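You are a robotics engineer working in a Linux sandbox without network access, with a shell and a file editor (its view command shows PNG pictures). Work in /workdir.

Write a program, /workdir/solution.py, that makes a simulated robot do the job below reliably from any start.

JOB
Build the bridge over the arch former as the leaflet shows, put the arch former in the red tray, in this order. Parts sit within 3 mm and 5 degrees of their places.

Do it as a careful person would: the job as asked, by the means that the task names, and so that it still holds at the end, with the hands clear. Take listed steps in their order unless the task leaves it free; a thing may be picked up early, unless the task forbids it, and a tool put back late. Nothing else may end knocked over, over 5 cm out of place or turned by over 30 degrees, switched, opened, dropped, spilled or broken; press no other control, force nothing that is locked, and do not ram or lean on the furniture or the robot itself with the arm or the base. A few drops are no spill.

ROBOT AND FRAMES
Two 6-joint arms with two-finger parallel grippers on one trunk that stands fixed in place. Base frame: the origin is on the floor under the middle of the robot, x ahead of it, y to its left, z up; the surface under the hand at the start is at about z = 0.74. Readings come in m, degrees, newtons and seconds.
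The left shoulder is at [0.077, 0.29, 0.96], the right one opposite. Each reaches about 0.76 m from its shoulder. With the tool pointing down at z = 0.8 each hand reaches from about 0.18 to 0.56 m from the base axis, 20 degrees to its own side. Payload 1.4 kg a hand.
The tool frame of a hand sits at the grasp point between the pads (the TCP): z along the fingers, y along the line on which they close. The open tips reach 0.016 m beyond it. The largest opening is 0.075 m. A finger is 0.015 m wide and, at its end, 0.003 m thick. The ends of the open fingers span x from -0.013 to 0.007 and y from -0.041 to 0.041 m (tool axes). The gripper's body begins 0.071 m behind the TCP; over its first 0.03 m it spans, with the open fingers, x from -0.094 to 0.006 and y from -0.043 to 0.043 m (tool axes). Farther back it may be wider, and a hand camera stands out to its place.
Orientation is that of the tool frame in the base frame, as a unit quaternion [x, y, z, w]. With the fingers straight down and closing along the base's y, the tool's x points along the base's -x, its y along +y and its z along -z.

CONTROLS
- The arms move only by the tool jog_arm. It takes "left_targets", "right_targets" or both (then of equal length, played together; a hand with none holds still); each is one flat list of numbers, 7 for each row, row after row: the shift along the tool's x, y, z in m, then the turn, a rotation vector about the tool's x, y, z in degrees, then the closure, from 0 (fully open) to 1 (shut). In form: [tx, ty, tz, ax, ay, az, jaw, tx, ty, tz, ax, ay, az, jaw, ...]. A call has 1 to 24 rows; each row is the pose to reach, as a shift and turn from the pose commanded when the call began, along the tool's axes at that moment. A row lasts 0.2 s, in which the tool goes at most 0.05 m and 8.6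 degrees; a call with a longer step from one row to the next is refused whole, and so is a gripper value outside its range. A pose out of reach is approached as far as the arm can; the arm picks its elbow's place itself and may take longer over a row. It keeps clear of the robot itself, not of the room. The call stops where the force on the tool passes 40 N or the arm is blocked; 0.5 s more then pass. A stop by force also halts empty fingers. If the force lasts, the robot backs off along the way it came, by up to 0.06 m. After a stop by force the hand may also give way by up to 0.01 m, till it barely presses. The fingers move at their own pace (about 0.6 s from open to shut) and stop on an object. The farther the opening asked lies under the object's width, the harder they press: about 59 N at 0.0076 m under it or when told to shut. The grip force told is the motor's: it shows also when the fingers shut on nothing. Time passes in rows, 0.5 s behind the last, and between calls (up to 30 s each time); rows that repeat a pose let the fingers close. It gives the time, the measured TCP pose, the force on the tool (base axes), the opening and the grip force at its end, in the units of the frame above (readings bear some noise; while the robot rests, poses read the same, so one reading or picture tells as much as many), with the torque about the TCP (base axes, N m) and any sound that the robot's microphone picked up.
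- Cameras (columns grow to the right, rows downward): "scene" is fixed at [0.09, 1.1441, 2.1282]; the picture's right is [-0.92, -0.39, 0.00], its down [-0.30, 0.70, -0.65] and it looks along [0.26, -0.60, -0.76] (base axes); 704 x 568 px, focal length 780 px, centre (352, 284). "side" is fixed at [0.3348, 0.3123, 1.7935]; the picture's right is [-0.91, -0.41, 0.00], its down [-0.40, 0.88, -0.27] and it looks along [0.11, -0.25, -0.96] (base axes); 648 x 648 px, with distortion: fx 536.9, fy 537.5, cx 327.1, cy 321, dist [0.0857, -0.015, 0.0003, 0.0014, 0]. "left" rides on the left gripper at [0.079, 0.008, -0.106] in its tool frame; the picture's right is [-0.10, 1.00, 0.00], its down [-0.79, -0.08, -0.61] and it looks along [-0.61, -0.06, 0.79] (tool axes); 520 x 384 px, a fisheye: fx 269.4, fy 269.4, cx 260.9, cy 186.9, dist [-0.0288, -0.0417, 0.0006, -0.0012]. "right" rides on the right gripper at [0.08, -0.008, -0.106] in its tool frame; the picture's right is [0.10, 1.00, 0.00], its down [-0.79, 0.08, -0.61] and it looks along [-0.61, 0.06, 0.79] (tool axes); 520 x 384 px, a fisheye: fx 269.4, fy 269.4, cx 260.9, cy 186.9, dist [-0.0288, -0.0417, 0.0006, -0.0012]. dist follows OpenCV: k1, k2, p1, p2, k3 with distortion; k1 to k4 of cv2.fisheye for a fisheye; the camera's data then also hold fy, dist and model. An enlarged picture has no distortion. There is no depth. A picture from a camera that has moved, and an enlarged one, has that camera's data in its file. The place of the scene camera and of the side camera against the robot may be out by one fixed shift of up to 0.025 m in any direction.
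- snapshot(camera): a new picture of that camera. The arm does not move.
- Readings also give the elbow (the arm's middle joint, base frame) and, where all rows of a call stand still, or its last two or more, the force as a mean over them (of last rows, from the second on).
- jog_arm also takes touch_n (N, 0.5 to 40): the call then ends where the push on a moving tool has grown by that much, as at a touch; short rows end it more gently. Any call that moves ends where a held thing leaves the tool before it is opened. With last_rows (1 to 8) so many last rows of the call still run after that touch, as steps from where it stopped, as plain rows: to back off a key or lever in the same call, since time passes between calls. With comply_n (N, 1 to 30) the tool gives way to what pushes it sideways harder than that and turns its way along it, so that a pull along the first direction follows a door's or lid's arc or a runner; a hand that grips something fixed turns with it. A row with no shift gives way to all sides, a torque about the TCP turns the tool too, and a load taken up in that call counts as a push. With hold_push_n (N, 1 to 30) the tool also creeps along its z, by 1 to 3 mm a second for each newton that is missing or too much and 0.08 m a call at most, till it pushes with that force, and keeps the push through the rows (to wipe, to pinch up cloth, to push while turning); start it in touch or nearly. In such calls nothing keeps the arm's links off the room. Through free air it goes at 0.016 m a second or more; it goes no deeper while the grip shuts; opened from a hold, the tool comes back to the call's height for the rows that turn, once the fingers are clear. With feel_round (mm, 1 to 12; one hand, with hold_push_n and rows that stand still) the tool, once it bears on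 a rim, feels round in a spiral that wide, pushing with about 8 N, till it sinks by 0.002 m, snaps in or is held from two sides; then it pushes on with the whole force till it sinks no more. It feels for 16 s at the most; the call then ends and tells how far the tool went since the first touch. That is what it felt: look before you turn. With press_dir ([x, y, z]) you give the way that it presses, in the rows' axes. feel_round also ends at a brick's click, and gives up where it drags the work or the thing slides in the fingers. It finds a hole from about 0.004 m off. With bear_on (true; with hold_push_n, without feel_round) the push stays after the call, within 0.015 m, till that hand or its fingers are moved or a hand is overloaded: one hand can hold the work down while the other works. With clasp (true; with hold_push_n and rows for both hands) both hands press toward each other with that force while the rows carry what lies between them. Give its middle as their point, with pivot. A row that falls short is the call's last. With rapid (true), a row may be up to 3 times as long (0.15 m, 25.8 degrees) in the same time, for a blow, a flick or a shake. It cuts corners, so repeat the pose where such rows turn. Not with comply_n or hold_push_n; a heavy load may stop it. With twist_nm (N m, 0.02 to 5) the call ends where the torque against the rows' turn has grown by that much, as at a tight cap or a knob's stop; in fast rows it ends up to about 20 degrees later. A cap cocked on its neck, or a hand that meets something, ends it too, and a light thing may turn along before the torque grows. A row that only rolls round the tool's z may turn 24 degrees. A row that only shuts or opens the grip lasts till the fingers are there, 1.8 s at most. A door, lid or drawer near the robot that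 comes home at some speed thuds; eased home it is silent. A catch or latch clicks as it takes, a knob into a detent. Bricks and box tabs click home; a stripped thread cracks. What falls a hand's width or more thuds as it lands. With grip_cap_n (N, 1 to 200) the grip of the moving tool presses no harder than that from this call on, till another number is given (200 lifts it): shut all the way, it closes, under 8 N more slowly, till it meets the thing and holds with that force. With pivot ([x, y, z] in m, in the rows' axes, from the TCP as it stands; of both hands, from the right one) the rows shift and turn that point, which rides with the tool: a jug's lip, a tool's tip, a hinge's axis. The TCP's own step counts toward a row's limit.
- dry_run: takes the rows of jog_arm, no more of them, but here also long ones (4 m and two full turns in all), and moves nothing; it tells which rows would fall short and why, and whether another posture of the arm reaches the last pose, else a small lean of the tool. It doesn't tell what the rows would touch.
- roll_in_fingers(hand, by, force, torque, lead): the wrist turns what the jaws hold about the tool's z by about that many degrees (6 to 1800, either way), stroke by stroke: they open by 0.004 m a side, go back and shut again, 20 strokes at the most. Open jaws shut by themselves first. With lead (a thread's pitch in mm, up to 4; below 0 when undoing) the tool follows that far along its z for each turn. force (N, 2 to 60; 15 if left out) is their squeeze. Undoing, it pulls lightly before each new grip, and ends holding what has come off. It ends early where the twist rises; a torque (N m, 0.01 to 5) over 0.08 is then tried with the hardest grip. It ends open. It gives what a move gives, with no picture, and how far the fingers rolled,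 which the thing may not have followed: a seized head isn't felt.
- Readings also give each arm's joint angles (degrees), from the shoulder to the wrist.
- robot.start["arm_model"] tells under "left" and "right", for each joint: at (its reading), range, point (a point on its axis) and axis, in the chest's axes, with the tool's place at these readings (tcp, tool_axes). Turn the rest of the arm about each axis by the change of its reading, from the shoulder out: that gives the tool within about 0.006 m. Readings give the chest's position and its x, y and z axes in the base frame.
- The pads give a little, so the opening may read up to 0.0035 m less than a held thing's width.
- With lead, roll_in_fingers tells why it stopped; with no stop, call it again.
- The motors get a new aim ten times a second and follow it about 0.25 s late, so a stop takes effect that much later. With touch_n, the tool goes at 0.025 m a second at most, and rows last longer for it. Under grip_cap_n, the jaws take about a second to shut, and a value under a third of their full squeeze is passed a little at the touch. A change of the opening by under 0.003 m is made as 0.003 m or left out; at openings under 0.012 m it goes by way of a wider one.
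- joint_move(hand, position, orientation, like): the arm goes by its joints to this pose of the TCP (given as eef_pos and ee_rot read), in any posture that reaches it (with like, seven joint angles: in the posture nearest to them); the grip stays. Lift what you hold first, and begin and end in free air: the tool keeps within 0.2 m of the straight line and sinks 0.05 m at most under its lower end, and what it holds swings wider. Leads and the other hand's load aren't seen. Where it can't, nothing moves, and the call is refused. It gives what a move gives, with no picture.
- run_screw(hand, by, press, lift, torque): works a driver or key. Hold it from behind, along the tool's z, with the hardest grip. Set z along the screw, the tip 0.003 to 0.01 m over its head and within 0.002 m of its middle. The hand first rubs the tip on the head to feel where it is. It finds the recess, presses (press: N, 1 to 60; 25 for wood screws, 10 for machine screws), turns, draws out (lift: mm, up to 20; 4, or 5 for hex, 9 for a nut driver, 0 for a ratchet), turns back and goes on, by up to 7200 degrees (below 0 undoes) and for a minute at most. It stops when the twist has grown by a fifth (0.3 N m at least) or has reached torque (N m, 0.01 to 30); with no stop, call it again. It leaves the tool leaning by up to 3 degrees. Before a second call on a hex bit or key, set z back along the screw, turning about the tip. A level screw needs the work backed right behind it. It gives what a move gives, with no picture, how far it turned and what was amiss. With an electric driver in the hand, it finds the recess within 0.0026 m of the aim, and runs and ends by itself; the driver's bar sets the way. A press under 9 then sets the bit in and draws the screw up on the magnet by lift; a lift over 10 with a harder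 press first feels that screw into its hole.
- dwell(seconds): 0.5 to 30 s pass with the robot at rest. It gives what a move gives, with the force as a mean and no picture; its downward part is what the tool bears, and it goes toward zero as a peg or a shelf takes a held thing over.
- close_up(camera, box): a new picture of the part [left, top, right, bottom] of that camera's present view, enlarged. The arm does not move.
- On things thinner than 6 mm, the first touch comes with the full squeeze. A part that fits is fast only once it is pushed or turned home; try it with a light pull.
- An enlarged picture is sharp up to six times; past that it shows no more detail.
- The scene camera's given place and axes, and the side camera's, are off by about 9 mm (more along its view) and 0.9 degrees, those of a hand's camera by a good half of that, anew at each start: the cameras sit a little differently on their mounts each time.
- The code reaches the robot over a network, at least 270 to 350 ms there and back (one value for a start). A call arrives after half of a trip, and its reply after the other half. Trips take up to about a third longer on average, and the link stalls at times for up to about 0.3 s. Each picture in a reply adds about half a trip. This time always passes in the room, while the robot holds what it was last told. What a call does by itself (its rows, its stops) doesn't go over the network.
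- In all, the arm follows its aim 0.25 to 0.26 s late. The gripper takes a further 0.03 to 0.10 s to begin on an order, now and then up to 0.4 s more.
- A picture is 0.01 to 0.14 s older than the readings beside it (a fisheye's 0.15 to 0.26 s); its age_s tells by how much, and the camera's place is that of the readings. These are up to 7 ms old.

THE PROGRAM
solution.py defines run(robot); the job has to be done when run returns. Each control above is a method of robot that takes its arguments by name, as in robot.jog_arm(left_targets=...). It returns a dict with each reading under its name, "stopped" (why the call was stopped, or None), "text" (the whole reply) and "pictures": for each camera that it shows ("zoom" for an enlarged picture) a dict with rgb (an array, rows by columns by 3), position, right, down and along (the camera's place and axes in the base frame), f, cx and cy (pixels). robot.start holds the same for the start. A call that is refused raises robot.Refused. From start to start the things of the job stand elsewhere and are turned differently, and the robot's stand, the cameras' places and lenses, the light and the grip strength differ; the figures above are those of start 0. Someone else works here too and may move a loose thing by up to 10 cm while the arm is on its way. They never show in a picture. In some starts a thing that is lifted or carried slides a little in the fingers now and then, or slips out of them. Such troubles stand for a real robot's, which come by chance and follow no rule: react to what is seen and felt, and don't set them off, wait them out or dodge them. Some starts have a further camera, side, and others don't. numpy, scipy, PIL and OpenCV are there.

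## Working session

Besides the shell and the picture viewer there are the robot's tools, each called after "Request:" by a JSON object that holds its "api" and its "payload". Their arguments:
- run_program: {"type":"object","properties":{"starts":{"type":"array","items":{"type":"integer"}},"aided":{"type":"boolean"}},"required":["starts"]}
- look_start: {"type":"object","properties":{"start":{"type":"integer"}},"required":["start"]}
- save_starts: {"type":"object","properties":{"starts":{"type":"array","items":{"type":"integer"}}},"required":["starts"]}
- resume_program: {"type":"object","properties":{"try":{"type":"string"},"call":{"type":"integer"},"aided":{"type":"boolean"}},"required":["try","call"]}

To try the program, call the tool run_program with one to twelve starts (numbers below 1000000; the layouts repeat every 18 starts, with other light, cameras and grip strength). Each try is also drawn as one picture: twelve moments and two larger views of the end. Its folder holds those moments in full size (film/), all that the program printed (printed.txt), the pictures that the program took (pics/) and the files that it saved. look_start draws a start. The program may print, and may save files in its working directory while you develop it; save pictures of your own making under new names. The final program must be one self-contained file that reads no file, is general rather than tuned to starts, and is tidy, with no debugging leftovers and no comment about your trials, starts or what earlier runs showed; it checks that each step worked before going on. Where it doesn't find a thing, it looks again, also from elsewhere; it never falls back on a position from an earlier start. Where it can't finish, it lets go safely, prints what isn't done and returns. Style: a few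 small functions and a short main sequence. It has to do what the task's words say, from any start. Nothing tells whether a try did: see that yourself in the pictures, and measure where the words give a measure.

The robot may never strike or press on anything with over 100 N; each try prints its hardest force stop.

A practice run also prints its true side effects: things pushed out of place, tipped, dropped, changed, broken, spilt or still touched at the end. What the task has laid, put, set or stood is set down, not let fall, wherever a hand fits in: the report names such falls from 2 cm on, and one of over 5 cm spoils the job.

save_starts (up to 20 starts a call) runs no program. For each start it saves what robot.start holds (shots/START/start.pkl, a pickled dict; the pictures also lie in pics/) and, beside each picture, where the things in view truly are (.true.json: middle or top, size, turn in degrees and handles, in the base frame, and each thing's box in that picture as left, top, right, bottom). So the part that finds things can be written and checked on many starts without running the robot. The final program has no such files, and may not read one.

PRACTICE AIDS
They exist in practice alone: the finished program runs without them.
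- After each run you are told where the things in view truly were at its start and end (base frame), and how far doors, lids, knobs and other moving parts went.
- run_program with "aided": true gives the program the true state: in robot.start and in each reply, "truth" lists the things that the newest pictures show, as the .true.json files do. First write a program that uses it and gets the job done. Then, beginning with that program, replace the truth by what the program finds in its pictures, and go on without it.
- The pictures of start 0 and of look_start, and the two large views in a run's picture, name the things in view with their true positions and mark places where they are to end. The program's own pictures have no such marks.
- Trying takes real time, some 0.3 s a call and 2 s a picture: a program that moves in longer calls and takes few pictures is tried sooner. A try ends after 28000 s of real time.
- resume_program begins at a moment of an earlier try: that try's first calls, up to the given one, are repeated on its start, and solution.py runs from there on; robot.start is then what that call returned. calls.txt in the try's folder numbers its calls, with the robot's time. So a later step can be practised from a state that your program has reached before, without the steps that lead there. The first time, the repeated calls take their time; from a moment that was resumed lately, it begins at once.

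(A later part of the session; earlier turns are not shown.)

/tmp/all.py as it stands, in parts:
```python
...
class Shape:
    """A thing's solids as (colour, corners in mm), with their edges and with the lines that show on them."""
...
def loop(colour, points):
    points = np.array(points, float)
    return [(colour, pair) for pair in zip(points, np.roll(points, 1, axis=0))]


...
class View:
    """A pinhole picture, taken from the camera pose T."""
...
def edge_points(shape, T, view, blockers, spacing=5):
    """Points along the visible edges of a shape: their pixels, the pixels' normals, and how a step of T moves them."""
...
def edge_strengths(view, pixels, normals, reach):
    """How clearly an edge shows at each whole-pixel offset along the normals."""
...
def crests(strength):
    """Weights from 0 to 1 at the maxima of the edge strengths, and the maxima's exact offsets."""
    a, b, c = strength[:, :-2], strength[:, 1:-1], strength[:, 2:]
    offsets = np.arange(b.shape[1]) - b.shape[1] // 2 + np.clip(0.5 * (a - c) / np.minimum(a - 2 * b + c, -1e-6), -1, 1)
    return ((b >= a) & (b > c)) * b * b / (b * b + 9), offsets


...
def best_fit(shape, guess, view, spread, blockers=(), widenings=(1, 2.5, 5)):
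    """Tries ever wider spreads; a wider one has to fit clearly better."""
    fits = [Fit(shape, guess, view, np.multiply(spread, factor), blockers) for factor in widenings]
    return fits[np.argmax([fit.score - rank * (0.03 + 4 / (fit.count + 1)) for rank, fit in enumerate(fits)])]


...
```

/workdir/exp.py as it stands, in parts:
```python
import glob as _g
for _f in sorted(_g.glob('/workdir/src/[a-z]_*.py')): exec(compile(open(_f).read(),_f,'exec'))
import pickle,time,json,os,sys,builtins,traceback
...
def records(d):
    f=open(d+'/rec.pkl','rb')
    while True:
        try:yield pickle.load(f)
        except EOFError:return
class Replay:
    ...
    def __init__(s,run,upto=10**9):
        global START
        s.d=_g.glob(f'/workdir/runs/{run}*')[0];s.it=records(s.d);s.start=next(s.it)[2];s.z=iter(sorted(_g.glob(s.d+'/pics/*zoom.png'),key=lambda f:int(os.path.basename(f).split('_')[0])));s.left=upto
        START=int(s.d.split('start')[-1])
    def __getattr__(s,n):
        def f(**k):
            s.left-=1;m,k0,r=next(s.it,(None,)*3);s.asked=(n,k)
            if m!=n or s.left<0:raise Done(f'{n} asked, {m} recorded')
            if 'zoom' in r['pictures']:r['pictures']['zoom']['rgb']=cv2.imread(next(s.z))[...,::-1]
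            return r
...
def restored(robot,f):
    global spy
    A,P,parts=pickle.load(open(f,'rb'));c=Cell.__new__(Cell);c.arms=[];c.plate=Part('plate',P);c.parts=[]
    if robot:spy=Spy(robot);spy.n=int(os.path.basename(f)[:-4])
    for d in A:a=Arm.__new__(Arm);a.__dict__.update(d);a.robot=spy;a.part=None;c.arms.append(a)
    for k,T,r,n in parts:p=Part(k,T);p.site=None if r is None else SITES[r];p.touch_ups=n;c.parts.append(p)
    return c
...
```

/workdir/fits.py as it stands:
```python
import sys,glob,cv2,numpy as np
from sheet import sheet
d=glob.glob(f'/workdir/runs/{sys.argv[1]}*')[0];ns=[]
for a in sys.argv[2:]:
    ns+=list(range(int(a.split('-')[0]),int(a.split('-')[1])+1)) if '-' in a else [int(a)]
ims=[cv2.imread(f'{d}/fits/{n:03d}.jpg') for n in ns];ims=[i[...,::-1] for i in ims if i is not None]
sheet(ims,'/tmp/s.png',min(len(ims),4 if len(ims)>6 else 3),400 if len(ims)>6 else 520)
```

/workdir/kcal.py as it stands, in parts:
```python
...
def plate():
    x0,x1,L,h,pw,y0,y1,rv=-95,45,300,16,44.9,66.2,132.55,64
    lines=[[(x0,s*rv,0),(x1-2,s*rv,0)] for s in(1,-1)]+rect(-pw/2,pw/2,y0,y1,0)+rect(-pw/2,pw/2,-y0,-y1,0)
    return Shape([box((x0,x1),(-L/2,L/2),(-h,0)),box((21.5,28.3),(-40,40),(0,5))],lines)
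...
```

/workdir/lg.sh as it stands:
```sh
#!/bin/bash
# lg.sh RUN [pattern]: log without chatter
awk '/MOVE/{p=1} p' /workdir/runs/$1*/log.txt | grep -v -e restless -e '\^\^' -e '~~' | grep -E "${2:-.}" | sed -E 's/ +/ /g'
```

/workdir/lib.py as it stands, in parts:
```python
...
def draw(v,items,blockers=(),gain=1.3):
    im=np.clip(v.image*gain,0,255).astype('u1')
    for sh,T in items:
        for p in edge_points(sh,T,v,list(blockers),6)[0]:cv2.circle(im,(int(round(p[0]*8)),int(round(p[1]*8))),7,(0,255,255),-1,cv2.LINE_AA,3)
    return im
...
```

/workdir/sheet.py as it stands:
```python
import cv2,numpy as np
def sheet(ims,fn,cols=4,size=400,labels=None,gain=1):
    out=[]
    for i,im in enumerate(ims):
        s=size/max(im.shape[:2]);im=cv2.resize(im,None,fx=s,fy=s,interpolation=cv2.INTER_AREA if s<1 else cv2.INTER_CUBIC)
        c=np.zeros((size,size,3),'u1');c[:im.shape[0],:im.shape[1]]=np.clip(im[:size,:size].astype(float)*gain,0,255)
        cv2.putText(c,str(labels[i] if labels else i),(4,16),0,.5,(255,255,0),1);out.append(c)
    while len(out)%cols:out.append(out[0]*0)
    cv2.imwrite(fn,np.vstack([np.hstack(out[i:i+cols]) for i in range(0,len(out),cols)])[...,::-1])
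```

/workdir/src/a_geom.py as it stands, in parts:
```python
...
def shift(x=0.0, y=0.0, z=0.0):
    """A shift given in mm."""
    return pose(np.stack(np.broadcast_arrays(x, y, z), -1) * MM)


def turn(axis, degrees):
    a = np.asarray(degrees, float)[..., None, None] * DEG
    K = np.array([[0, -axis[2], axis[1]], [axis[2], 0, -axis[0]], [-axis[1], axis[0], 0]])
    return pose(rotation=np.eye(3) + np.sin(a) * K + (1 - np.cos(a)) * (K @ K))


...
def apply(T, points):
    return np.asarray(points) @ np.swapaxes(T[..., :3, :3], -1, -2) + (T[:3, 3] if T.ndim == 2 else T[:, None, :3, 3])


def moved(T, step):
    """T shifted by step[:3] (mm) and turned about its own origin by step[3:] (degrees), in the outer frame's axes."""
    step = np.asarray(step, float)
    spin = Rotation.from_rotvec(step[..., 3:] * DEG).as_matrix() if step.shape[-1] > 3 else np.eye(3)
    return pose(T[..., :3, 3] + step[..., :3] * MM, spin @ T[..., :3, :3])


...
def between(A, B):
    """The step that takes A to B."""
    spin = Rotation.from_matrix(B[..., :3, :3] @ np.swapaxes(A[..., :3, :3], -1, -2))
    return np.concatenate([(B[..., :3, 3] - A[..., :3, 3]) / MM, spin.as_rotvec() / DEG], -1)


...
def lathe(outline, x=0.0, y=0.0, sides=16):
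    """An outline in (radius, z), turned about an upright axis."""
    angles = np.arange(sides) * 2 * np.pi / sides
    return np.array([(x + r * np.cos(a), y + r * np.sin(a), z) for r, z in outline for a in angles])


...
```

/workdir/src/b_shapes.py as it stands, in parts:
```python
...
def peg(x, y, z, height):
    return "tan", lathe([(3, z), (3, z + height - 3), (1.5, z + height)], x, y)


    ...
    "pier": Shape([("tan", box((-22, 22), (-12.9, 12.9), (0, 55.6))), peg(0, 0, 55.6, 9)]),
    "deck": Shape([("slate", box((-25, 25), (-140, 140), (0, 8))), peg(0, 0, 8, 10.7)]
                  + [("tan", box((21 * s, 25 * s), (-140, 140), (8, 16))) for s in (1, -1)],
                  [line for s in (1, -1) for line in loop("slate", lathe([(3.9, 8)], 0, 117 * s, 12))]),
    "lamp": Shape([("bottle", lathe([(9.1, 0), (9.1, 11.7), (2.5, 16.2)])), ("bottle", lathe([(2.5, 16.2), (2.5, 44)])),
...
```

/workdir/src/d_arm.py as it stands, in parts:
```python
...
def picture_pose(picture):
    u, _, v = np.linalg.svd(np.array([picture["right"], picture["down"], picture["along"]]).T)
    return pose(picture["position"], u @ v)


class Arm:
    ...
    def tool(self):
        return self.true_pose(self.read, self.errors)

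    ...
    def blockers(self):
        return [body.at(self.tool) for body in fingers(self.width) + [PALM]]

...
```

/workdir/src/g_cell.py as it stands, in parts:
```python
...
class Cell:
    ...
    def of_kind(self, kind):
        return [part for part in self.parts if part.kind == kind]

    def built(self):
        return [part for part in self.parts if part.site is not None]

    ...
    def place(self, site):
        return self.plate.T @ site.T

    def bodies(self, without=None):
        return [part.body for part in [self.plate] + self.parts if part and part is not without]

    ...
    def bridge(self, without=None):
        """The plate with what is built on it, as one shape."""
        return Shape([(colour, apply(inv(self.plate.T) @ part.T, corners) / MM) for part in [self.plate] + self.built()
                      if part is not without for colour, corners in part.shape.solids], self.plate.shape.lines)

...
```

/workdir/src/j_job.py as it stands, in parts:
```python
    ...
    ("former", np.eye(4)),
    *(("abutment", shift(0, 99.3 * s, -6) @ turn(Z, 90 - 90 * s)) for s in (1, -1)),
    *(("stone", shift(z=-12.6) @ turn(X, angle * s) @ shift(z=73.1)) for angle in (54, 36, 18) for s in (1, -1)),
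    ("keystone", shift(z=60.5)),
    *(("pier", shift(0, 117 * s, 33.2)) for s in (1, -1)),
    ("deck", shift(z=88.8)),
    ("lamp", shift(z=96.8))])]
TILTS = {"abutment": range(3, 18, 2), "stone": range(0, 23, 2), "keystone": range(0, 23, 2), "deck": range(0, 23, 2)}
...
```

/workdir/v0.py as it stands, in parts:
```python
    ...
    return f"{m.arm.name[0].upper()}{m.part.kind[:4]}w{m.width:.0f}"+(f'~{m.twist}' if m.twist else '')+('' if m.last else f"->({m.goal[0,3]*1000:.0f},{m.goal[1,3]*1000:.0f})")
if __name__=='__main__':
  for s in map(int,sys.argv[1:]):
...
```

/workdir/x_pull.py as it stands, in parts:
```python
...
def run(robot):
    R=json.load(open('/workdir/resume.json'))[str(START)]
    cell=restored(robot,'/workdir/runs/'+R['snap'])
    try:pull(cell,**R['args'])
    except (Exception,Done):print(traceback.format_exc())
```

View /tmp/s.png

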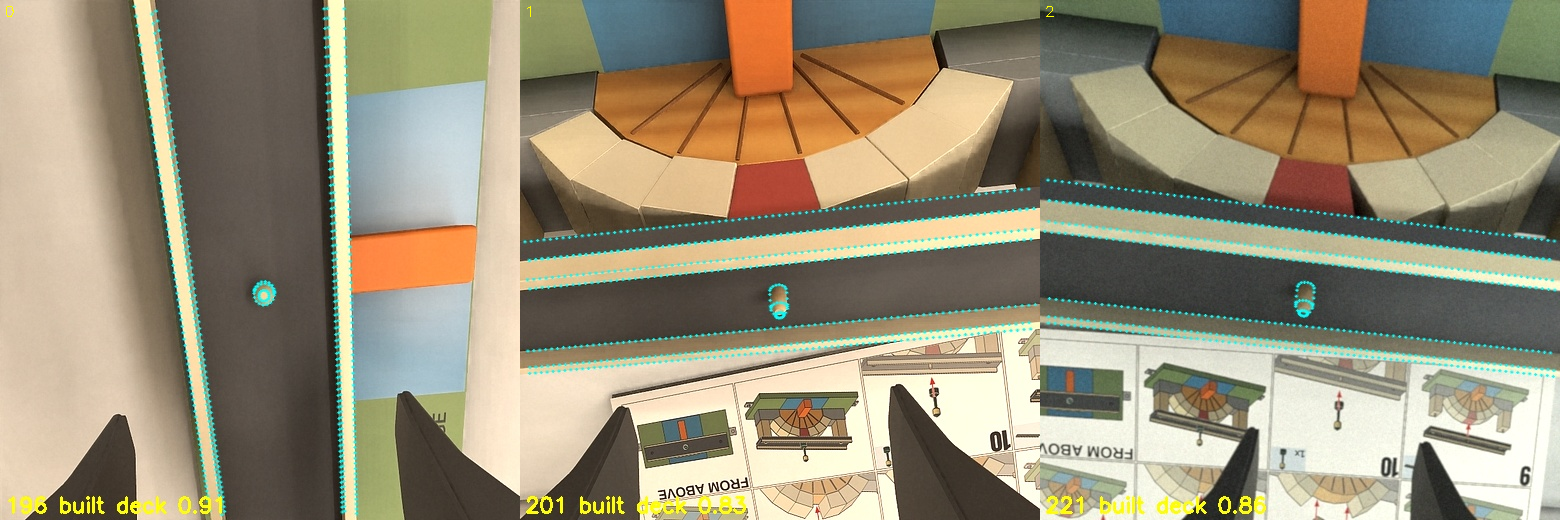

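```bash
cd /workdir && cat > deckcal.py <<'E'
import sys;sys.path.insert(0,'/workdir')
from exp import *
import glob
def views(run,lo,hi):
    d='/workdir/runs/'+run;z=iter(sorted(glob.glob(d+'/pics/*zoom.png'),key=lambda f:int(os.path.basename(f).split('_')[0])))
    snaps=sorted(int(os.path.basename(f)[:-4]) for f in glob.glob(d+'/snaps/*.pkl'))
    for i,(n,k,r) in enumerate(records(d)):
        if 'zoom' in r['pictures']:
            f=next(z)
            if lo<=i<=hi:
                c=restored(None,f'{d}/snaps/{max(s for s in snaps if s<=i)}.pkl');a=c.arms[k['camera']=='right']
                p=r['pictures']['zoom'];p['rgb']=cv2.imread(f)[...,::-1];a.read=picture_pose(p)@inv(a.given_mount);a.width=75
                yield i,c,a,View(p,a.tool@a.mount)
def deck(p):
    w,ri,ro,rt,st,sb,L,RL,hy,hr,ph=p
    return Shape([("slate", box((-w,w), (-L,L), (sb,st))), peg(0, 0, st, ph)]+[("tan", box((ri*s,ro*s), (-RL,RL), (st,rt))) for s in (1, -1)],[line for s in (1, -1) for line in loop("slate", lathe([(hr,st)], 0, hy*s, 12))])
if __name__=='__main__':
    D=[]
    for run,lo,hi in(('025_start109',424,466),('025_start111',457,493),('025_start114',490,535),('025_start116',455,495),('025_start119',540,572)):
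        for i,c,a,v in views(run,lo,hi):
            dk=[p for p in c.built() if p.kind=='deck']
            if not dk:continue
            bl=a.blockers()+[p.body for p in c.parts if p.kind in('deck','lamp')]
            c.parts=[p for p in c.parts if p.kind not in('deck','lamp')]
            f=best_fit(c.bridge(),c.plate.T,v,(2,.5),bl)
            if f.score>.55 and f.count>450:D.append((run,i,v,f.T,a.blockers()))
    print(len(D),[(r[-3:],i) for r,i,*_ in D])
    p=np.array([25,21,25,16,8,0,140,140,117,3.9,10.7]);off={r:np.zeros(3) for r,*_ in D}
    def score(p,only=None):
        sh=deck(p);s=0
        for r,i,v,P,bl in D:
            if only and r!=only:continue
            px,nm,*_=edge_points(sh,P@shift(*off[r][:2],88.8)@turn(Z,off[r][2]),v,bl,8)
            if len(px)<10:continue
            w,o=crests(edge_strengths(v,px,nm,5));s+=((w/(1+(o/1.5)**2)).max(1)-.3).sum()
        return s
    for step in(.6,.4,.25,.15,.1):
        for r in off:
            for j in range(3):
                o=off[r][j];S=[]
                for d in(-1,0,1):off[r][j]=o+d*step*(1,1,.3)[j];S.append(score(p,r))
                off[r][j]=o+(np.argmax(S)-1)*step*(1,1,.3)[j]
        for j in range(len(p)):
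            p=max((p+np.eye(len(p))[j]*d*step for d in(0,-1,1)),key=score)
        print(step,p,round(score(p)),np.array(list(off.values())).ravel(),flush=True)
E
export OMP_NUM_THREADS=1 OPENBLAS_NUM_THREADS=1; timeout 570 python3 deckcal.py
```

```text
20 [('109', 453), ('109', 456), ('109', 461), ('111', 484), ('111', 487), ('111', 488), ('111', 491), ('111', 493), ('114', 499), ('114', 528), ('114', 531), ('114', 532), ('114', 535), ('116', 487), ('116', 488), ('116', 491), ('116', 493), ('116', 495), ('119', 569), ('119', 572)]
0.6 [ 25.6  21.6  25.   16.6   8.6  -0.6 139.4 140.  117.6   3.3  10.1] 3361 [ 0.6   0.6   0.18  0.6  -0.6   0.    0.6  -0.6  -0.18  0.6   0.6  -0.18  0.6   0.6   0.  ]
0.4 [ 25.6  21.2  25.4  17.    8.6  -0.2 139.8 140.  118.    2.9   9.7] 4076 [ 1.    0.6   0.06  0.2  -1.    0.12  0.6  -0.6  -0.06  0.6   0.6  -0.3   1.    1.   -0.12]
0.25 [ 25.35  20.95  25.4   17.     8.6   -0.45 139.8  140.   118.     3.15   9.45] 4354 [ 0.75  0.6  -0.01 -0.05 -1.    0.12  0.35 -0.85  0.01  0.35  0.85 -0.22  1.25  1.25 -0.2 ]
0.15 [ 25.35  21.1   25.4   17.     8.6   -0.3  139.8  139.85 118.15   3.     9.6 ] 4386 [ 0.6   0.45  0.03 -0.05 -1.    0.12  0.35 -0.85  0.01  0.35  1.   -0.27  1.1   1.25 -0.24]
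0.1 [ 25.35  21.    25.3   17.     8.7   -0.2  139.8  139.85 118.05   3.     9.5 ] 4452 [ 0.6   0.45  0.   -0.15 -1.    0.09  0.35 -0.95 -0.01  0.25  1.   -0.24  1.1   1.15 -0.27]
```

```bash
cd /workdir && python3 - <<'E'
p='src/b_shapes.py';s=open(p).read()
s=s.replace('''("slate", box((-25, 25), (-140, 140), (0, 8))), peg(0, 0, 8, 10.7)]''','''("slate", box((-25.3, 25.3), (-140, 140), (0, 8.7))), peg(0, 0, 8.7, 9.8)]''')
s=s.replace('''box((21 * s, 25 * s), (-140, 140), (8, 16))''','''box((21 * s, 25.3 * s), (-140, 140), (8.7, 17))''').replace("lathe([(3.9, 8)], 0, 117 * s, 12)","lathe([(3.5, 8.7)], 0, 117.6 * s, 12)")
open(p,'w').write(s)
p='src/j_job.py';s=open(p).read()
s=s.replace("shift(0, 99.3 * s, -6)","shift(0, 99.5 * s, -6)").replace("shift(0, 117 * s, 33.2)","shift(0, 117.4 * s, 33.4)").replace('("lamp", shift(z=96.8))','("lamp", shift(z=97.5))')
open(p,'w').write(s)
E
cat > f.sh <<'E'
#!/bin/bash
# f.sh RUN from to [regex]
cd /workdir; ./lg.sh $1 | awk -v a=$2 -v b=$3 '{n=substr($1,2,length($1)-2)+0} n>=a&&n<=b' | grep -v -e LAG -e found -e runner -e settle | sed -E 's/ y-?9[01] t[0-9]+\)/)/g; s/ real .*//' | grep -E "${4:-.}" | cut -c1-${W:-135}
E
chmod +x f.sh; W=200 ./f.sh 025_start110 462 494 'SITS ston6|NUDGE|width|bridge|TRUTH' | awk '!/TRUTH/ || ++k%2==1' | head -22; echo;  ./f.sh 025_start113 190 232 'MOVE|SITS|NUDGE|width|miss|TRUTH'
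```

```text
[463] #255 bridge plate 0.53 1274 [-0.79 -0.68 1.3 -0.01 -0.02 -0.03]
[463] TRUTH f0(-2,0.0,-0.3) a1(0,0.7,0.2) a2(0,-0.7,0.2) s3(-1,-0.2,0.9) s4(0,1.2,0.9) s5(0,-0.3,-0.2) s6(0,1.3,0.8) s7(0,0.7,-0.5) s8(-1,0.3,-0.5) k9(1,0.0,0.3) p10(0,0.0,0.6) p11(0,-1.0,0.6) d12(0,-
[465] #257 bridge plate 0.37 664 [ 1.18 0.14 -2.6 0.52 -0.2 0.29]
[467] #259 bridge plate 0.36 705 [ 1.53 -1.1 -1.92 0.53 0.01 0.13]
[467] TRUTH f0(-2,0.0,-0.3) a1(0,0.7,0.2) a2(0,-0.7,0.2) s3(-1,-0.2,0.9) s4(0,1.2,0.9) s5(0,-0.3,-0.2) s6(0,1.3,0.8) s7(0,0.7,-0.5) s8(-1,0.3,-0.5) k9(1,0.0,0.3) p10(0,0.0,0.6) p11(0,-1.0,0.6) d12(0,-
[469] #261 bridge plate 0.65 904 [ 1.25 0.26 -3.44 -0.11 -0.45 -0.09]
[471] #263 bridge plate 0.64 904 [ 1.38 0.01 -1.07 -0.07 -0.33 -0.1 ]
[471] TRUTH f0(-2,0.0,-0.3) a1(0,0.7,0.2) a2(0,-0.7,0.2) s3(-1,-0.2,0.9) s4(0,1.2,0.9) s5(0,-0.3,-0.2) s6(0,1.3,0.8) s7(0,0.7,-0.5) s8(-1,0.3,-0.5) k9(1,0.0,0.3) p10(0,0.0,0.6) p11(0,-1.0,0.6) d12(0,-
[473] #265 bridge plate 0.42 1083 [10.24 -0.16 -1.82 0.93 -1.03 0.58]
[476] #266 bridge plate 0.45 942 [ 7.55 -4.31 1.49 0.69 -2.94 0.25]
[476] NUDGE ston6 1.771200682578522 right [np.float64(55.0)] -0.40881391625551156
[477] width 54.8
[480] #267 bridge plate 0.46 1198 [ 6.04 -5.24 1.57 0.14 -1.91 0.23]
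[482] #271 bridge plate 0.59 1404 [-7.29 9.15 3.13 0.47 0.96 -0.14]
[482] SITS ston6 [-7.97 1.15 -0.64 -0.33 0.48 0.69] 0.73 73 True
[482] TRUTH f0(-2,0.0,-0.3) a1(0,0.7,0.2) a2(0,-0.7,0.2) s3(0,-0.2,0.9) s4(0,1.2,0.9) s5(0,-0.3,-0.2) s6(2,1.3,0.8) s7(1,0.7,-0.5) s8(2,0.3,-0.5) k9(2,0.0,0.3) p10(1,0.0,0.6) p11(0,-1.0,0.6) d12(2,-1.
[484] #273 bridge plate 0.53 984 [ 2.54 -0.06 -1.28 0.06 0.5 -0.16]
[487] #274 bridge plate 0.41 981 [ 2.81 3.25 -0.52 0. -0.48 -0.19]
[487] NUDGE ston6 -7.968601198859782 right [np.float64(47.0)] -14.104334104778244
[488] width 49.8
[492] #275 bridge plate 0.52 913 [-0.92 2.59 0.83 0.11 0.32 0.07]
[494] #279 bridge plate 0.58 1393 [-6.49 0.15 1.07 0.36 0.28 -0.05]

[194] hover miss [-1.69 0.73 -1.41 0.03 0.03 0.46]
[199] end miss [ 0.71 -0.26 3.14 0.1 0.05 -0.1 ] 4.2
[203] SITS ston3 [-2.64 1.13 -0.42 0.12 -0.12 0.41] 0.78 159 True
[203] TRUTH f0(-1,1.0,-0.3) a1(0,-0.3,0.2) a2(0,0.3,0.2) s3(-3,0.8,-0.1)
[208] NUDGE ston3 -2.6425608214980523 right [np.float64(51.0)] 24.903295113848298
[209] width 50.99999999999999
[212] SITS ston3 [ 1.98 1.49 -0.07 -0.02 0.07 0.52] 0.82 137 True
[212] TRUTH f0(-1,1.0,-0.3) a1(0,-0.3,0.2) a2(0,0.3,0.2) s3(2,0.8,-0.1)
[216] NUDGE ston3 1.9810061718935623 right [np.float64(49.75)] 26.8554577936952
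[217] width 50.5
[220] SITS ston3 [ 1.78 2.18 -0.33 0.13 0.74 2.26] 0.91 125 True
[220] TRUTH f0(-2,-1.0,-0.3 y-87 t0) a1(0,0.7,0.2) a2(0,-0.7,0.2) s3(2,0.8,-0.1 y-89 t54)
[224] NUDGE ston3 1.7816807601842566 right [np.float64(49.75)] 26.603017434212806
[225] width 47.800000000000004
[228] SITS ston3 [10.54 0.52 -3.13 0.32 0.03 3.94] 0.86 121 False
[228] TRUTH f0(-3,-2.0,-0.3 y-86 t0) a1(0,0.7,0.2) a2(0,-0.7,0.2) s3(9,0.8,-0.1 y-89 t54)
[230] SITS ston3 [ 8.7 1.76 -0.36 0.52 1.18 3.54] 0.85 98 False
[230] TRUTH f0(-3,-2.0,-0.3 y-86 t0) a1(0,0.7,0.2) a2(0,-0.7,0.2) s3(9,0.8,-0.1 y-89 t54)
[230] MOVE left stone w44 twist -24 from [632.65 -68.8 ] to [623.17 -70.6 794.61] last=True tilt 22 lean d52
```

```bash
cd /workdir && cat > stats.py <<'E'
import re,glob,sys,numpy as np
def arr(l):return np.array(re.findall(r'-?\d+\.?\d*(?:e-?\d+)?',l[l.index('[',2):l.index(']',l.index('[',2))]),float)
rows=[]
for d in sorted(sum((glob.glob(f'/workdir/runs/{r}*') for r in sys.argv[2:]),[])):
    cur=None
    for l in open(d+'/log.txt'):
        if ' MOVE ' in l:cur=dict(run=d[-3:],arm=l.split()[2][0],kind=l.split()[3],w=l.split()[4],n=0)
        elif cur is None:continue
        elif '  goal' in l:cur['goal']=arr(l)
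        elif 'end miss' in l:cur['end']=arr(l);cur['n']+=1;cur['proud']=float(l.split()[-1])
        elif 'SITS' in l and 'end' in cur and 'sits' not in cur:cur['sits']=arr(l);cur['rank']=int(re.search(r'SITS \D+(\d+)',l)[1])
        elif 'TRUTH' in l and 'sits' in cur:
            m=re.search(r' [a-z]%d\(([^ ]+) y(\S+) t(\d+)'%cur['rank'],l)
            if m:cur['true']=np.array(m[1].split(','),float);cur['yaw']=(float(m[2])%180)-90;rows.append(cur)
            cur=None
        elif 'TROUBLE' in l:cur=None
R=[r for r in rows if re.search(sys.argv[1],r['kind'])]
for r in R:r['tilt']=np.hypot(*r['goal'][3:5]) if abs(r['goal'][5])<90 else -1
for r in sorted(R,key=lambda r:(round(r['tilt']),r['rank'])):
    if r['tilt']>1 or abs(r['true'][0])>1 or r['n']>1 or abs(r['goal'][2])>1 or abs(r['yaw'])>1:print(r['run'],r['arm'],r['w'],r['rank'],f"t{r['tilt']:.0f} dz{r['goal'][2]:.0f} n{r['n']} end",r['end'][[0,2]].round(1),'sits',r['sits'][0].round(1),'true',r['true'][0],r['yaw'])
F=[r for r in R if r['tilt']<=1];print(len(F),'flat: true x',np.mean([r['true'][0] for r in F]).round(2),np.std([r['true'][0] for r in F]).round(2),'vision err',np.mean([r['sits'][0]-r['true'][0] for r in R]).round(2),np.std([r['sits'][0]-r['true'][0] for r in R]).round(2))
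E
python3 stats.py stone 025
```

```text
113 l w44 3 t-1 dz5 n1 end [0. 1.] sits -1.4 true -2.0 1.0
114 r w44 3 t-1 dz4 n1 end [1.  0.1] sits -0.4 true -1.0 0.0
115 r w44 3 t-1 dz5 n1 end [0.2 0.6] sits -0.9 true -2.0 0.0
114 l w44 4 t-1 dz5 n1 end [-0.  -0.8] sits -1.6 true -2.0 0.0
115 l w44 4 t-1 dz4 n1 end [-0.   0.4] sits -0.0 true 0.0 0.0
113 l w44 7 t-1 dz8 n1 end [-0.5 -1.8] sits -3.4 true -4.0 2.0
116 r w44 7 t-1 dz2 n1 end [-0.8 -0.4] sits 0.8 true 0.0 0.0
113 l w31 8 t-1 dz11 n1 end [-0.9 -0.6] sits -2.5 true -1.0 2.0
113 l w31 9 t-1 dz10 n1 end [0.8 1.6] sits 1.0 true 0.0 2.0
116 r w44 9 t-1 dz8 n1 end [-0.6 -0.4] sits 0.5 true 0.0 0.0
119 r w44 9 t-1 dz4 n1 end [0.9 0.6] sits -1.0 true -2.0 0.0
111 l w44 4 t0 dz0 n1 end [-0.3  1.5] sits 2.7 true 2.0 -1.0
119 l w44 8 t0 dz8 n1 end [ 0.2 -0.1] sits -0.8 true -2.0 0.0
108 r w44 5 t2 dz1 n1 end [0.1 1. ] sits 0.1 true 0.0 0.0
117 l w44 5 t2 dz1 n1 end [0.4 0.3] sits 0.0 true 0.0 0.0
119 r w44 7 t2 dz1 n1 end [ 0.3 -1.2] sits 0.4 true 0.0 0.0
111 l w44 5 t6 dz2 n1 end [-0.  -0.5] sits 0.4 true 0.0 0.0
108 l w44 7 t6 dz2 n1 end [ 0.7 -1.4] sits -3.8 true 0.0 -1.0
116 l w44 8 t10 dz4 n1 end [-0.4  0.4] sits -2.2 true -3.0 0.0
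113 l w44 4 t12 dz5 n1 end [2.4 1.6] sits -2.7 true -3.0 1.0
114 r w44 5 t12 dz5 n1 end [0.2 0.3] sits -1.5 true -2.0 0.0
113 l w44 6 t12 dz5 n1 end [1. 1.] sits -1.4 true -2.0 2.0
114 l w44 6 t14 dz5 n1 end [0.4 1.9] sits -0.5 true -1.0 0.0
114 l w44 8 t14 dz5 n1 end [-0.5 -0.7] sits -3.5 true -4.0 -4.0
114 l w44 7 t18 dz7 n1 end [-2.1  0.3] sits -2.6 true -4.0 0.0
113 r w44 5 t20 dz8 n1 end [-0.   1.7] sits -2.0 true -2.0 2.0
114 l w44 9 t20 dz8 n1 end [-1.4  1.6] sits -3.5 true -4.0 0.0
113 r w44 3 t22 dz8 n1 end [0.7 3.1] sits -2.6 true -3.0 0.0
49 flat: true x -0.53 0.95 vision err 0.41 0.67
```

```bash
cd /workdir && ./f.sh 025_start113 318 328 'MOVE|bridge|held|TROUBLE'; ./f.sh 025_start113 586 590 'MOVE|bridge|TROUBLE|SITS';  ./f.sh 025_start113 623 900 'MOVE|TROUBLE|miss|SITS (pier|abut)|PRESS|NUDGE|REPICK|STOP|MISSING' | head -40
```

```text
[319] #130 bridge plate 0.66 589 [-0.71 0.58 -0.2 -0.15 0.04 0.15]
[319] #131 held stone 0.87 79 [-0.04 0.04 -0.09 -0.08 0.02 0.14]
[323] #132 bridge plate 0.58 430 [-0.12 0.23 0.41 0.04 -0.22 0.11]
[326] #135 bridge plate 0.47 744 [-2.46 -0.93 -0.84 0.46 1.37 2.23]
[328] #136 bridge plate 0.33 482 [ 0.09 -0.08 0.96 -0. 0.05 -0.25]
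[328] TROUBLE the bridge does not show where it stood
[588] #286 bridge plate 0.49 579 [-0.24 0.97 -0.84 0.04 -0.22 -0.16]
[590] #287 bridge plate 0.00 0 [0. 0. 0. 0. 0. 0.]
[590] TROUBLE the bridge does not show where it stood
[630] NUDGE keys9 2.874793962764133 left [np.float64(66.5)] 20.031462651852458
[638] NUDGE keys9 2.1911905541927013 left [np.float64(57.75)] 14.956480273296892
[646] NUDGE keys9 2.662606971080672 left [np.float64(64.0)] 14.483997833275032
[657] NUDGE ston7 1.8729725949901965 left [np.float64(61.75)] -20.31764160957356
[664] SITS abut1 [-0.14 0.83 0.06 -0.12 -0. -0.24] 0.69 52 True
[670] TROUBLE the pier does not show at its place
[676] SITS abut1 [-0.12 0.28 -0.02 -0.02 0. -0.09] 0.66 145 True
[679] SITS abut2 [-0.06 -0.04 -0. -0.09 -0.01 0.22] 0.57 50 True
[679] SITS pier11 [ 0.1 -0.01 0.02 -0.12 -0.06 0.06] 0.69 142 True
[704] NUDGE ston4 -2.0770891043978557 left [np.float64(53.25)] -14.925576239144448
[715] NUDGE ston4 1.9228462210629793 left [np.float64(59.25)] -14.928159442147482
[722] TROUBLE no grasp takes the pier there
[728] SITS abut1 [-0.05 0.24 -0. -0.06 0.02 0.06] 0.68 152 True
[731] SITS abut2 [-0.71 0.41 0.45 -0.72 0.01 1.05] 0.66 51 True
[731] SITS pier11 [ 0.08 -0.03 -0. -0.13 -0.06 0.12] 0.69 142 True
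[750] MOVE left pier w44 twist 6 from [620.91 133.7 ] to [546.68 256.62 752.9 ] last=False tilt 0 lean u30
[753] TROUBLE the pier is not where it was seen
[759] SITS abut1 [-0.02 0.27 -0.01 -0.06 0.03 0.04] 0.66 153 True
[762] SITS abut2 [ 0.54 -0.2 -0.19 -0.46 -0.19 1.1 ] 0.61 51 True
[762] SITS pier11 [ 0.21 0.01 0.06 -0.14 -0.06 0.09] 0.69 142 True
[786] PRESS ston6 [ 4.02 -0.08 -2.78 -1.26 -1.45 1.84] left 4.439444210210749
[793] MOVE left pier w44 twist 6 from [620.49 134.38] to [472.78 184.54 740. ] last=False tilt 0 lean u48
[795] TROUBLE the pier is not where it was seen
[801] SITS abut1 [-0.07 0.3 -0.02 -0.1 0.01 0.01] 0.67 152 True
[804] SITS abut2 [ 0.13 0.05 -0.05 -0.59 -0.15 1.01] 0.63 48 True
[804] SITS pier11 [ 0.19 0.01 0.04 -0.12 -0.04 0.08] 0.69 142 True
[828] NUDGE ston6 -2.059993471216548 left [np.float64(53.0)] -14.894893386169043
[833] MOVE left pier w44 twist 0 from [614.65 195.5 ] to [472.78 176.74 752.9 ] last=False tilt 0 lean u30
[836] TROUBLE the pier is not where it was seen
```

```bash
cd /workdir && W=250 ./f.sh 025_start113 535 664 'MOVE|TRUTH' | sed -E 's/f0.*k9/k9/' | uniq -f1 | cut -c1-120; python3 fits.py 025_start113 132 133 135 136 286 287 288 289
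```

```text
[537] TRUTH k9(0,0.0,2.3 y92 t1) p10(-1,0.0,0.6) p11(0,0.0
[552] TRUTH k9(1,0.0,2.3 y92 t0) p10(-1,0.0,0.6) p11(0,0.0,0
[563] TRUTH k9(1,0.0,2.3 y92 t1) p10(-1,0.0,0.6) p11(0,0.0,0
[574] TRUTH k9(2,0.0,1.3 y92 t1) p10(-1,0.0,0.6) p11(0,0.0,0
[584] TRUTH k9(2,0.0,1.3 y92 t1) p10(-1,0.0,0.6) p11(0,0.0,0.
[626] TRUTH k9(2,0.0,1.3 y92 t1) p11(0,0.0,0.6 y-89 t0)
[634] TRUTH k9(0,0.0,0.3 y92 t0) p11(0,0.0,0.6 y-89 t0)
[642] TRUTH k9(-2,0.0,0.3 y92 t0) p11(0,0.0,0.6 y-89 t0)
```

View /tmp/s.png

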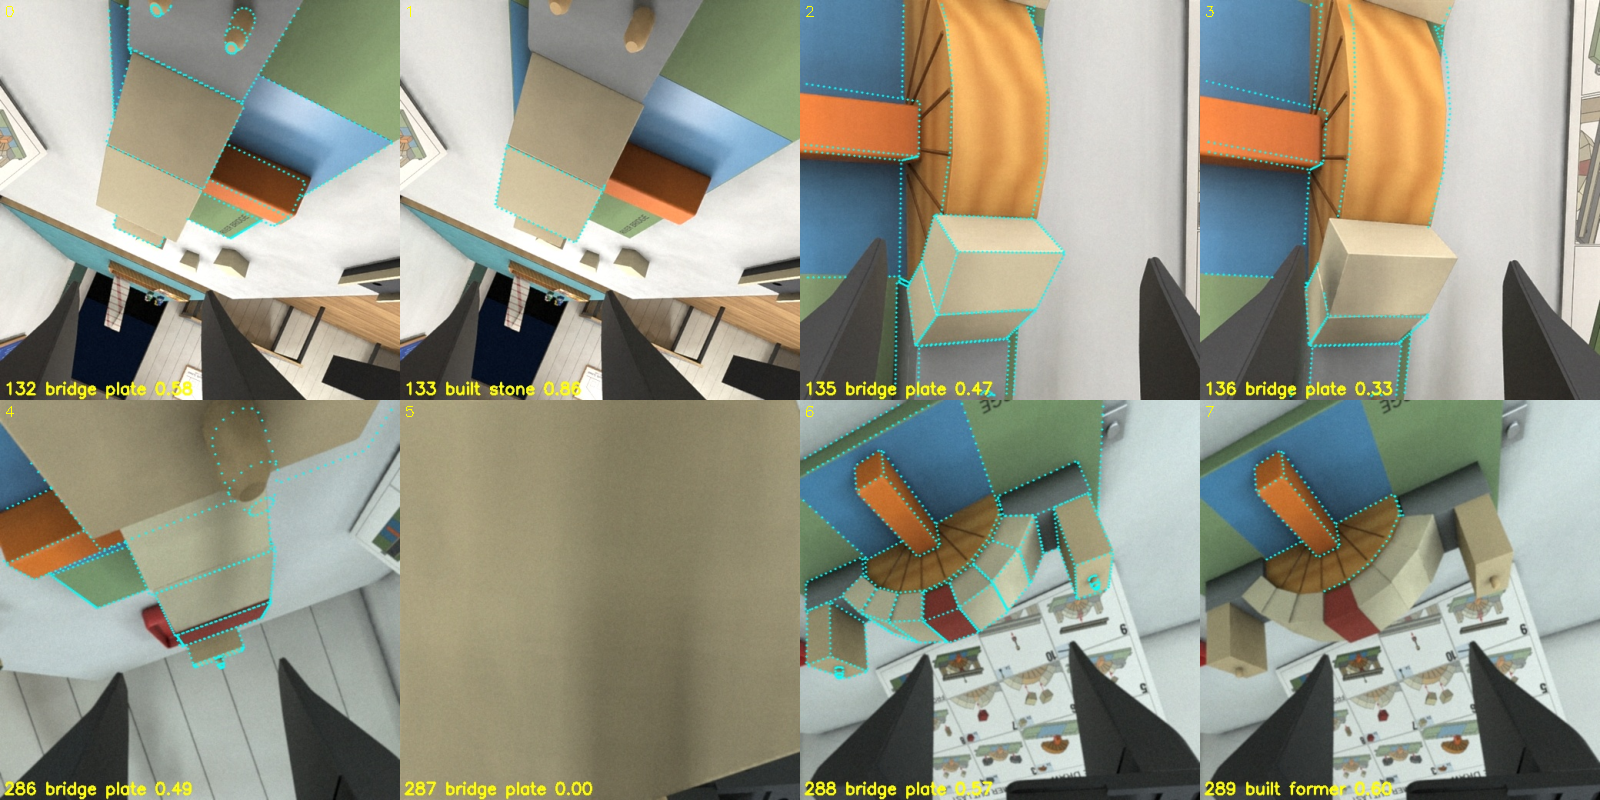

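```bash
cd /workdir && cat > pullcal.py <<'E'
import sys;sys.path.insert(0,'/workdir')
from exp import *
import glob
ims=[]
for run in('026_start109','028_start109'):
    d='/workdir/runs/'+run;z=iter(sorted(glob.glob(d+'/pics/*zoom.png'),key=lambda f:int(os.path.basename(f).split('_')[0])))
    c=restored(None,'/workdir/runs/025_start109/snaps/466.pkl');a=c.arms[1];fo=c.of_kind('former')[0];ks=c.of_kind('keystone')[0];k0=0;K0=ks.T
    for p in c.parts:
        if p.kind=='lamp':p.T=shift(z=.7)@p.T
    for i,(n,k,r) in enumerate(records(d)):
        if 'zoom' in r['pictures']:
            f=next(z);p=r['pictures']['zoom'];p['rgb']=cv2.imread(f)[...,::-1];a.read=picture_pose(p)@inv(a.given_mount);a.width=w;v=View(p,a.tool@a.mount)
            if w>.024e3:continue
            k0+=1
            if k0==1:held=inv(a.tool)@fo.T
            if run[:3]=='028' and k0>7:break
            fo.T=a.tool@held;crown=[p for p in c.built() if p.kind=='former' or 'stone' in p.kind and p.site.rank>6]
            sh=Shape([(col,apply(inv(c.plate.T)@p.T,cs)/MM) for p in [c.plate]+c.built() if p not in crown for col,cs in p.shape.solids],c.plate.shape.lines)
            fb=best_fit(sh,c.plate.T,v,(2,.5),a.blockers()+[p.body for p in crown]);seen=fb.T@inv(c.plate.T)
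            ff=best_fit(fo.shape,fo.T,v,(1.5,1),a.blockers()+[b.at(seen) for b in c.bodies(without=fo)]);held=inv(a.tool)@ff.T;fo.T=inv(seen)@ff.T
            fk=Fit(ks.shape,seen@ks.T,v,(4,.5,.4,.3,.3,.3),a.blockers()+[b.at(seen) for b in c.bodies(without=ks)]);ks.T=moved(K0,between(K0,inv(seen)@fk.T)[:3]*X)
            T=r['truth']['things'] if isinstance(r['truth'],dict) else r['truth'];tr={t['name']:np.array(t['centre'])*1000-[530,50,756] for t in T if 'centre' in t}
            print(f"{fb.score:.2f} {fb.count} {ff.score:.2f}",between(c.plate.T,fo.T).round(1),'true',tr['arch former'][:2]+[32,0],f'key {fk.score:.2f} {fk.count}',between(c.place(ks.site),inv(seen)@fk.T)[:3].round(1),'true',tr['keystone'][0])
            if k0 in(2,6,8):ims.append(draw(v,[(sh,fb.T),(fo.shape,ff.T),(ks.shape,fk.T)],a.blockers()))
        else:w=r.get('right_grip_width',.075)*1000
sheet(ims[:3],'/tmp/s.png',3,520)
E
export OMP_NUM_THREADS=1 OPENBLAS_NUM_THREADS=1; python3 pullcal.py
```

```text
Traceback (most recent call last):
  File "/workdir/pullcal.py", line 12, in <module>
    f=next(z);p=r['pictures']['zoom'];p['rgb']=cv2.imread(f)[...,::-1];a.read=picture_pose(p)@inv(a.given_mount);a.width=w;v=View(p,a.tool@a.mount)
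                                                                                                                         ^
NameError: name 'w' is not defined
```

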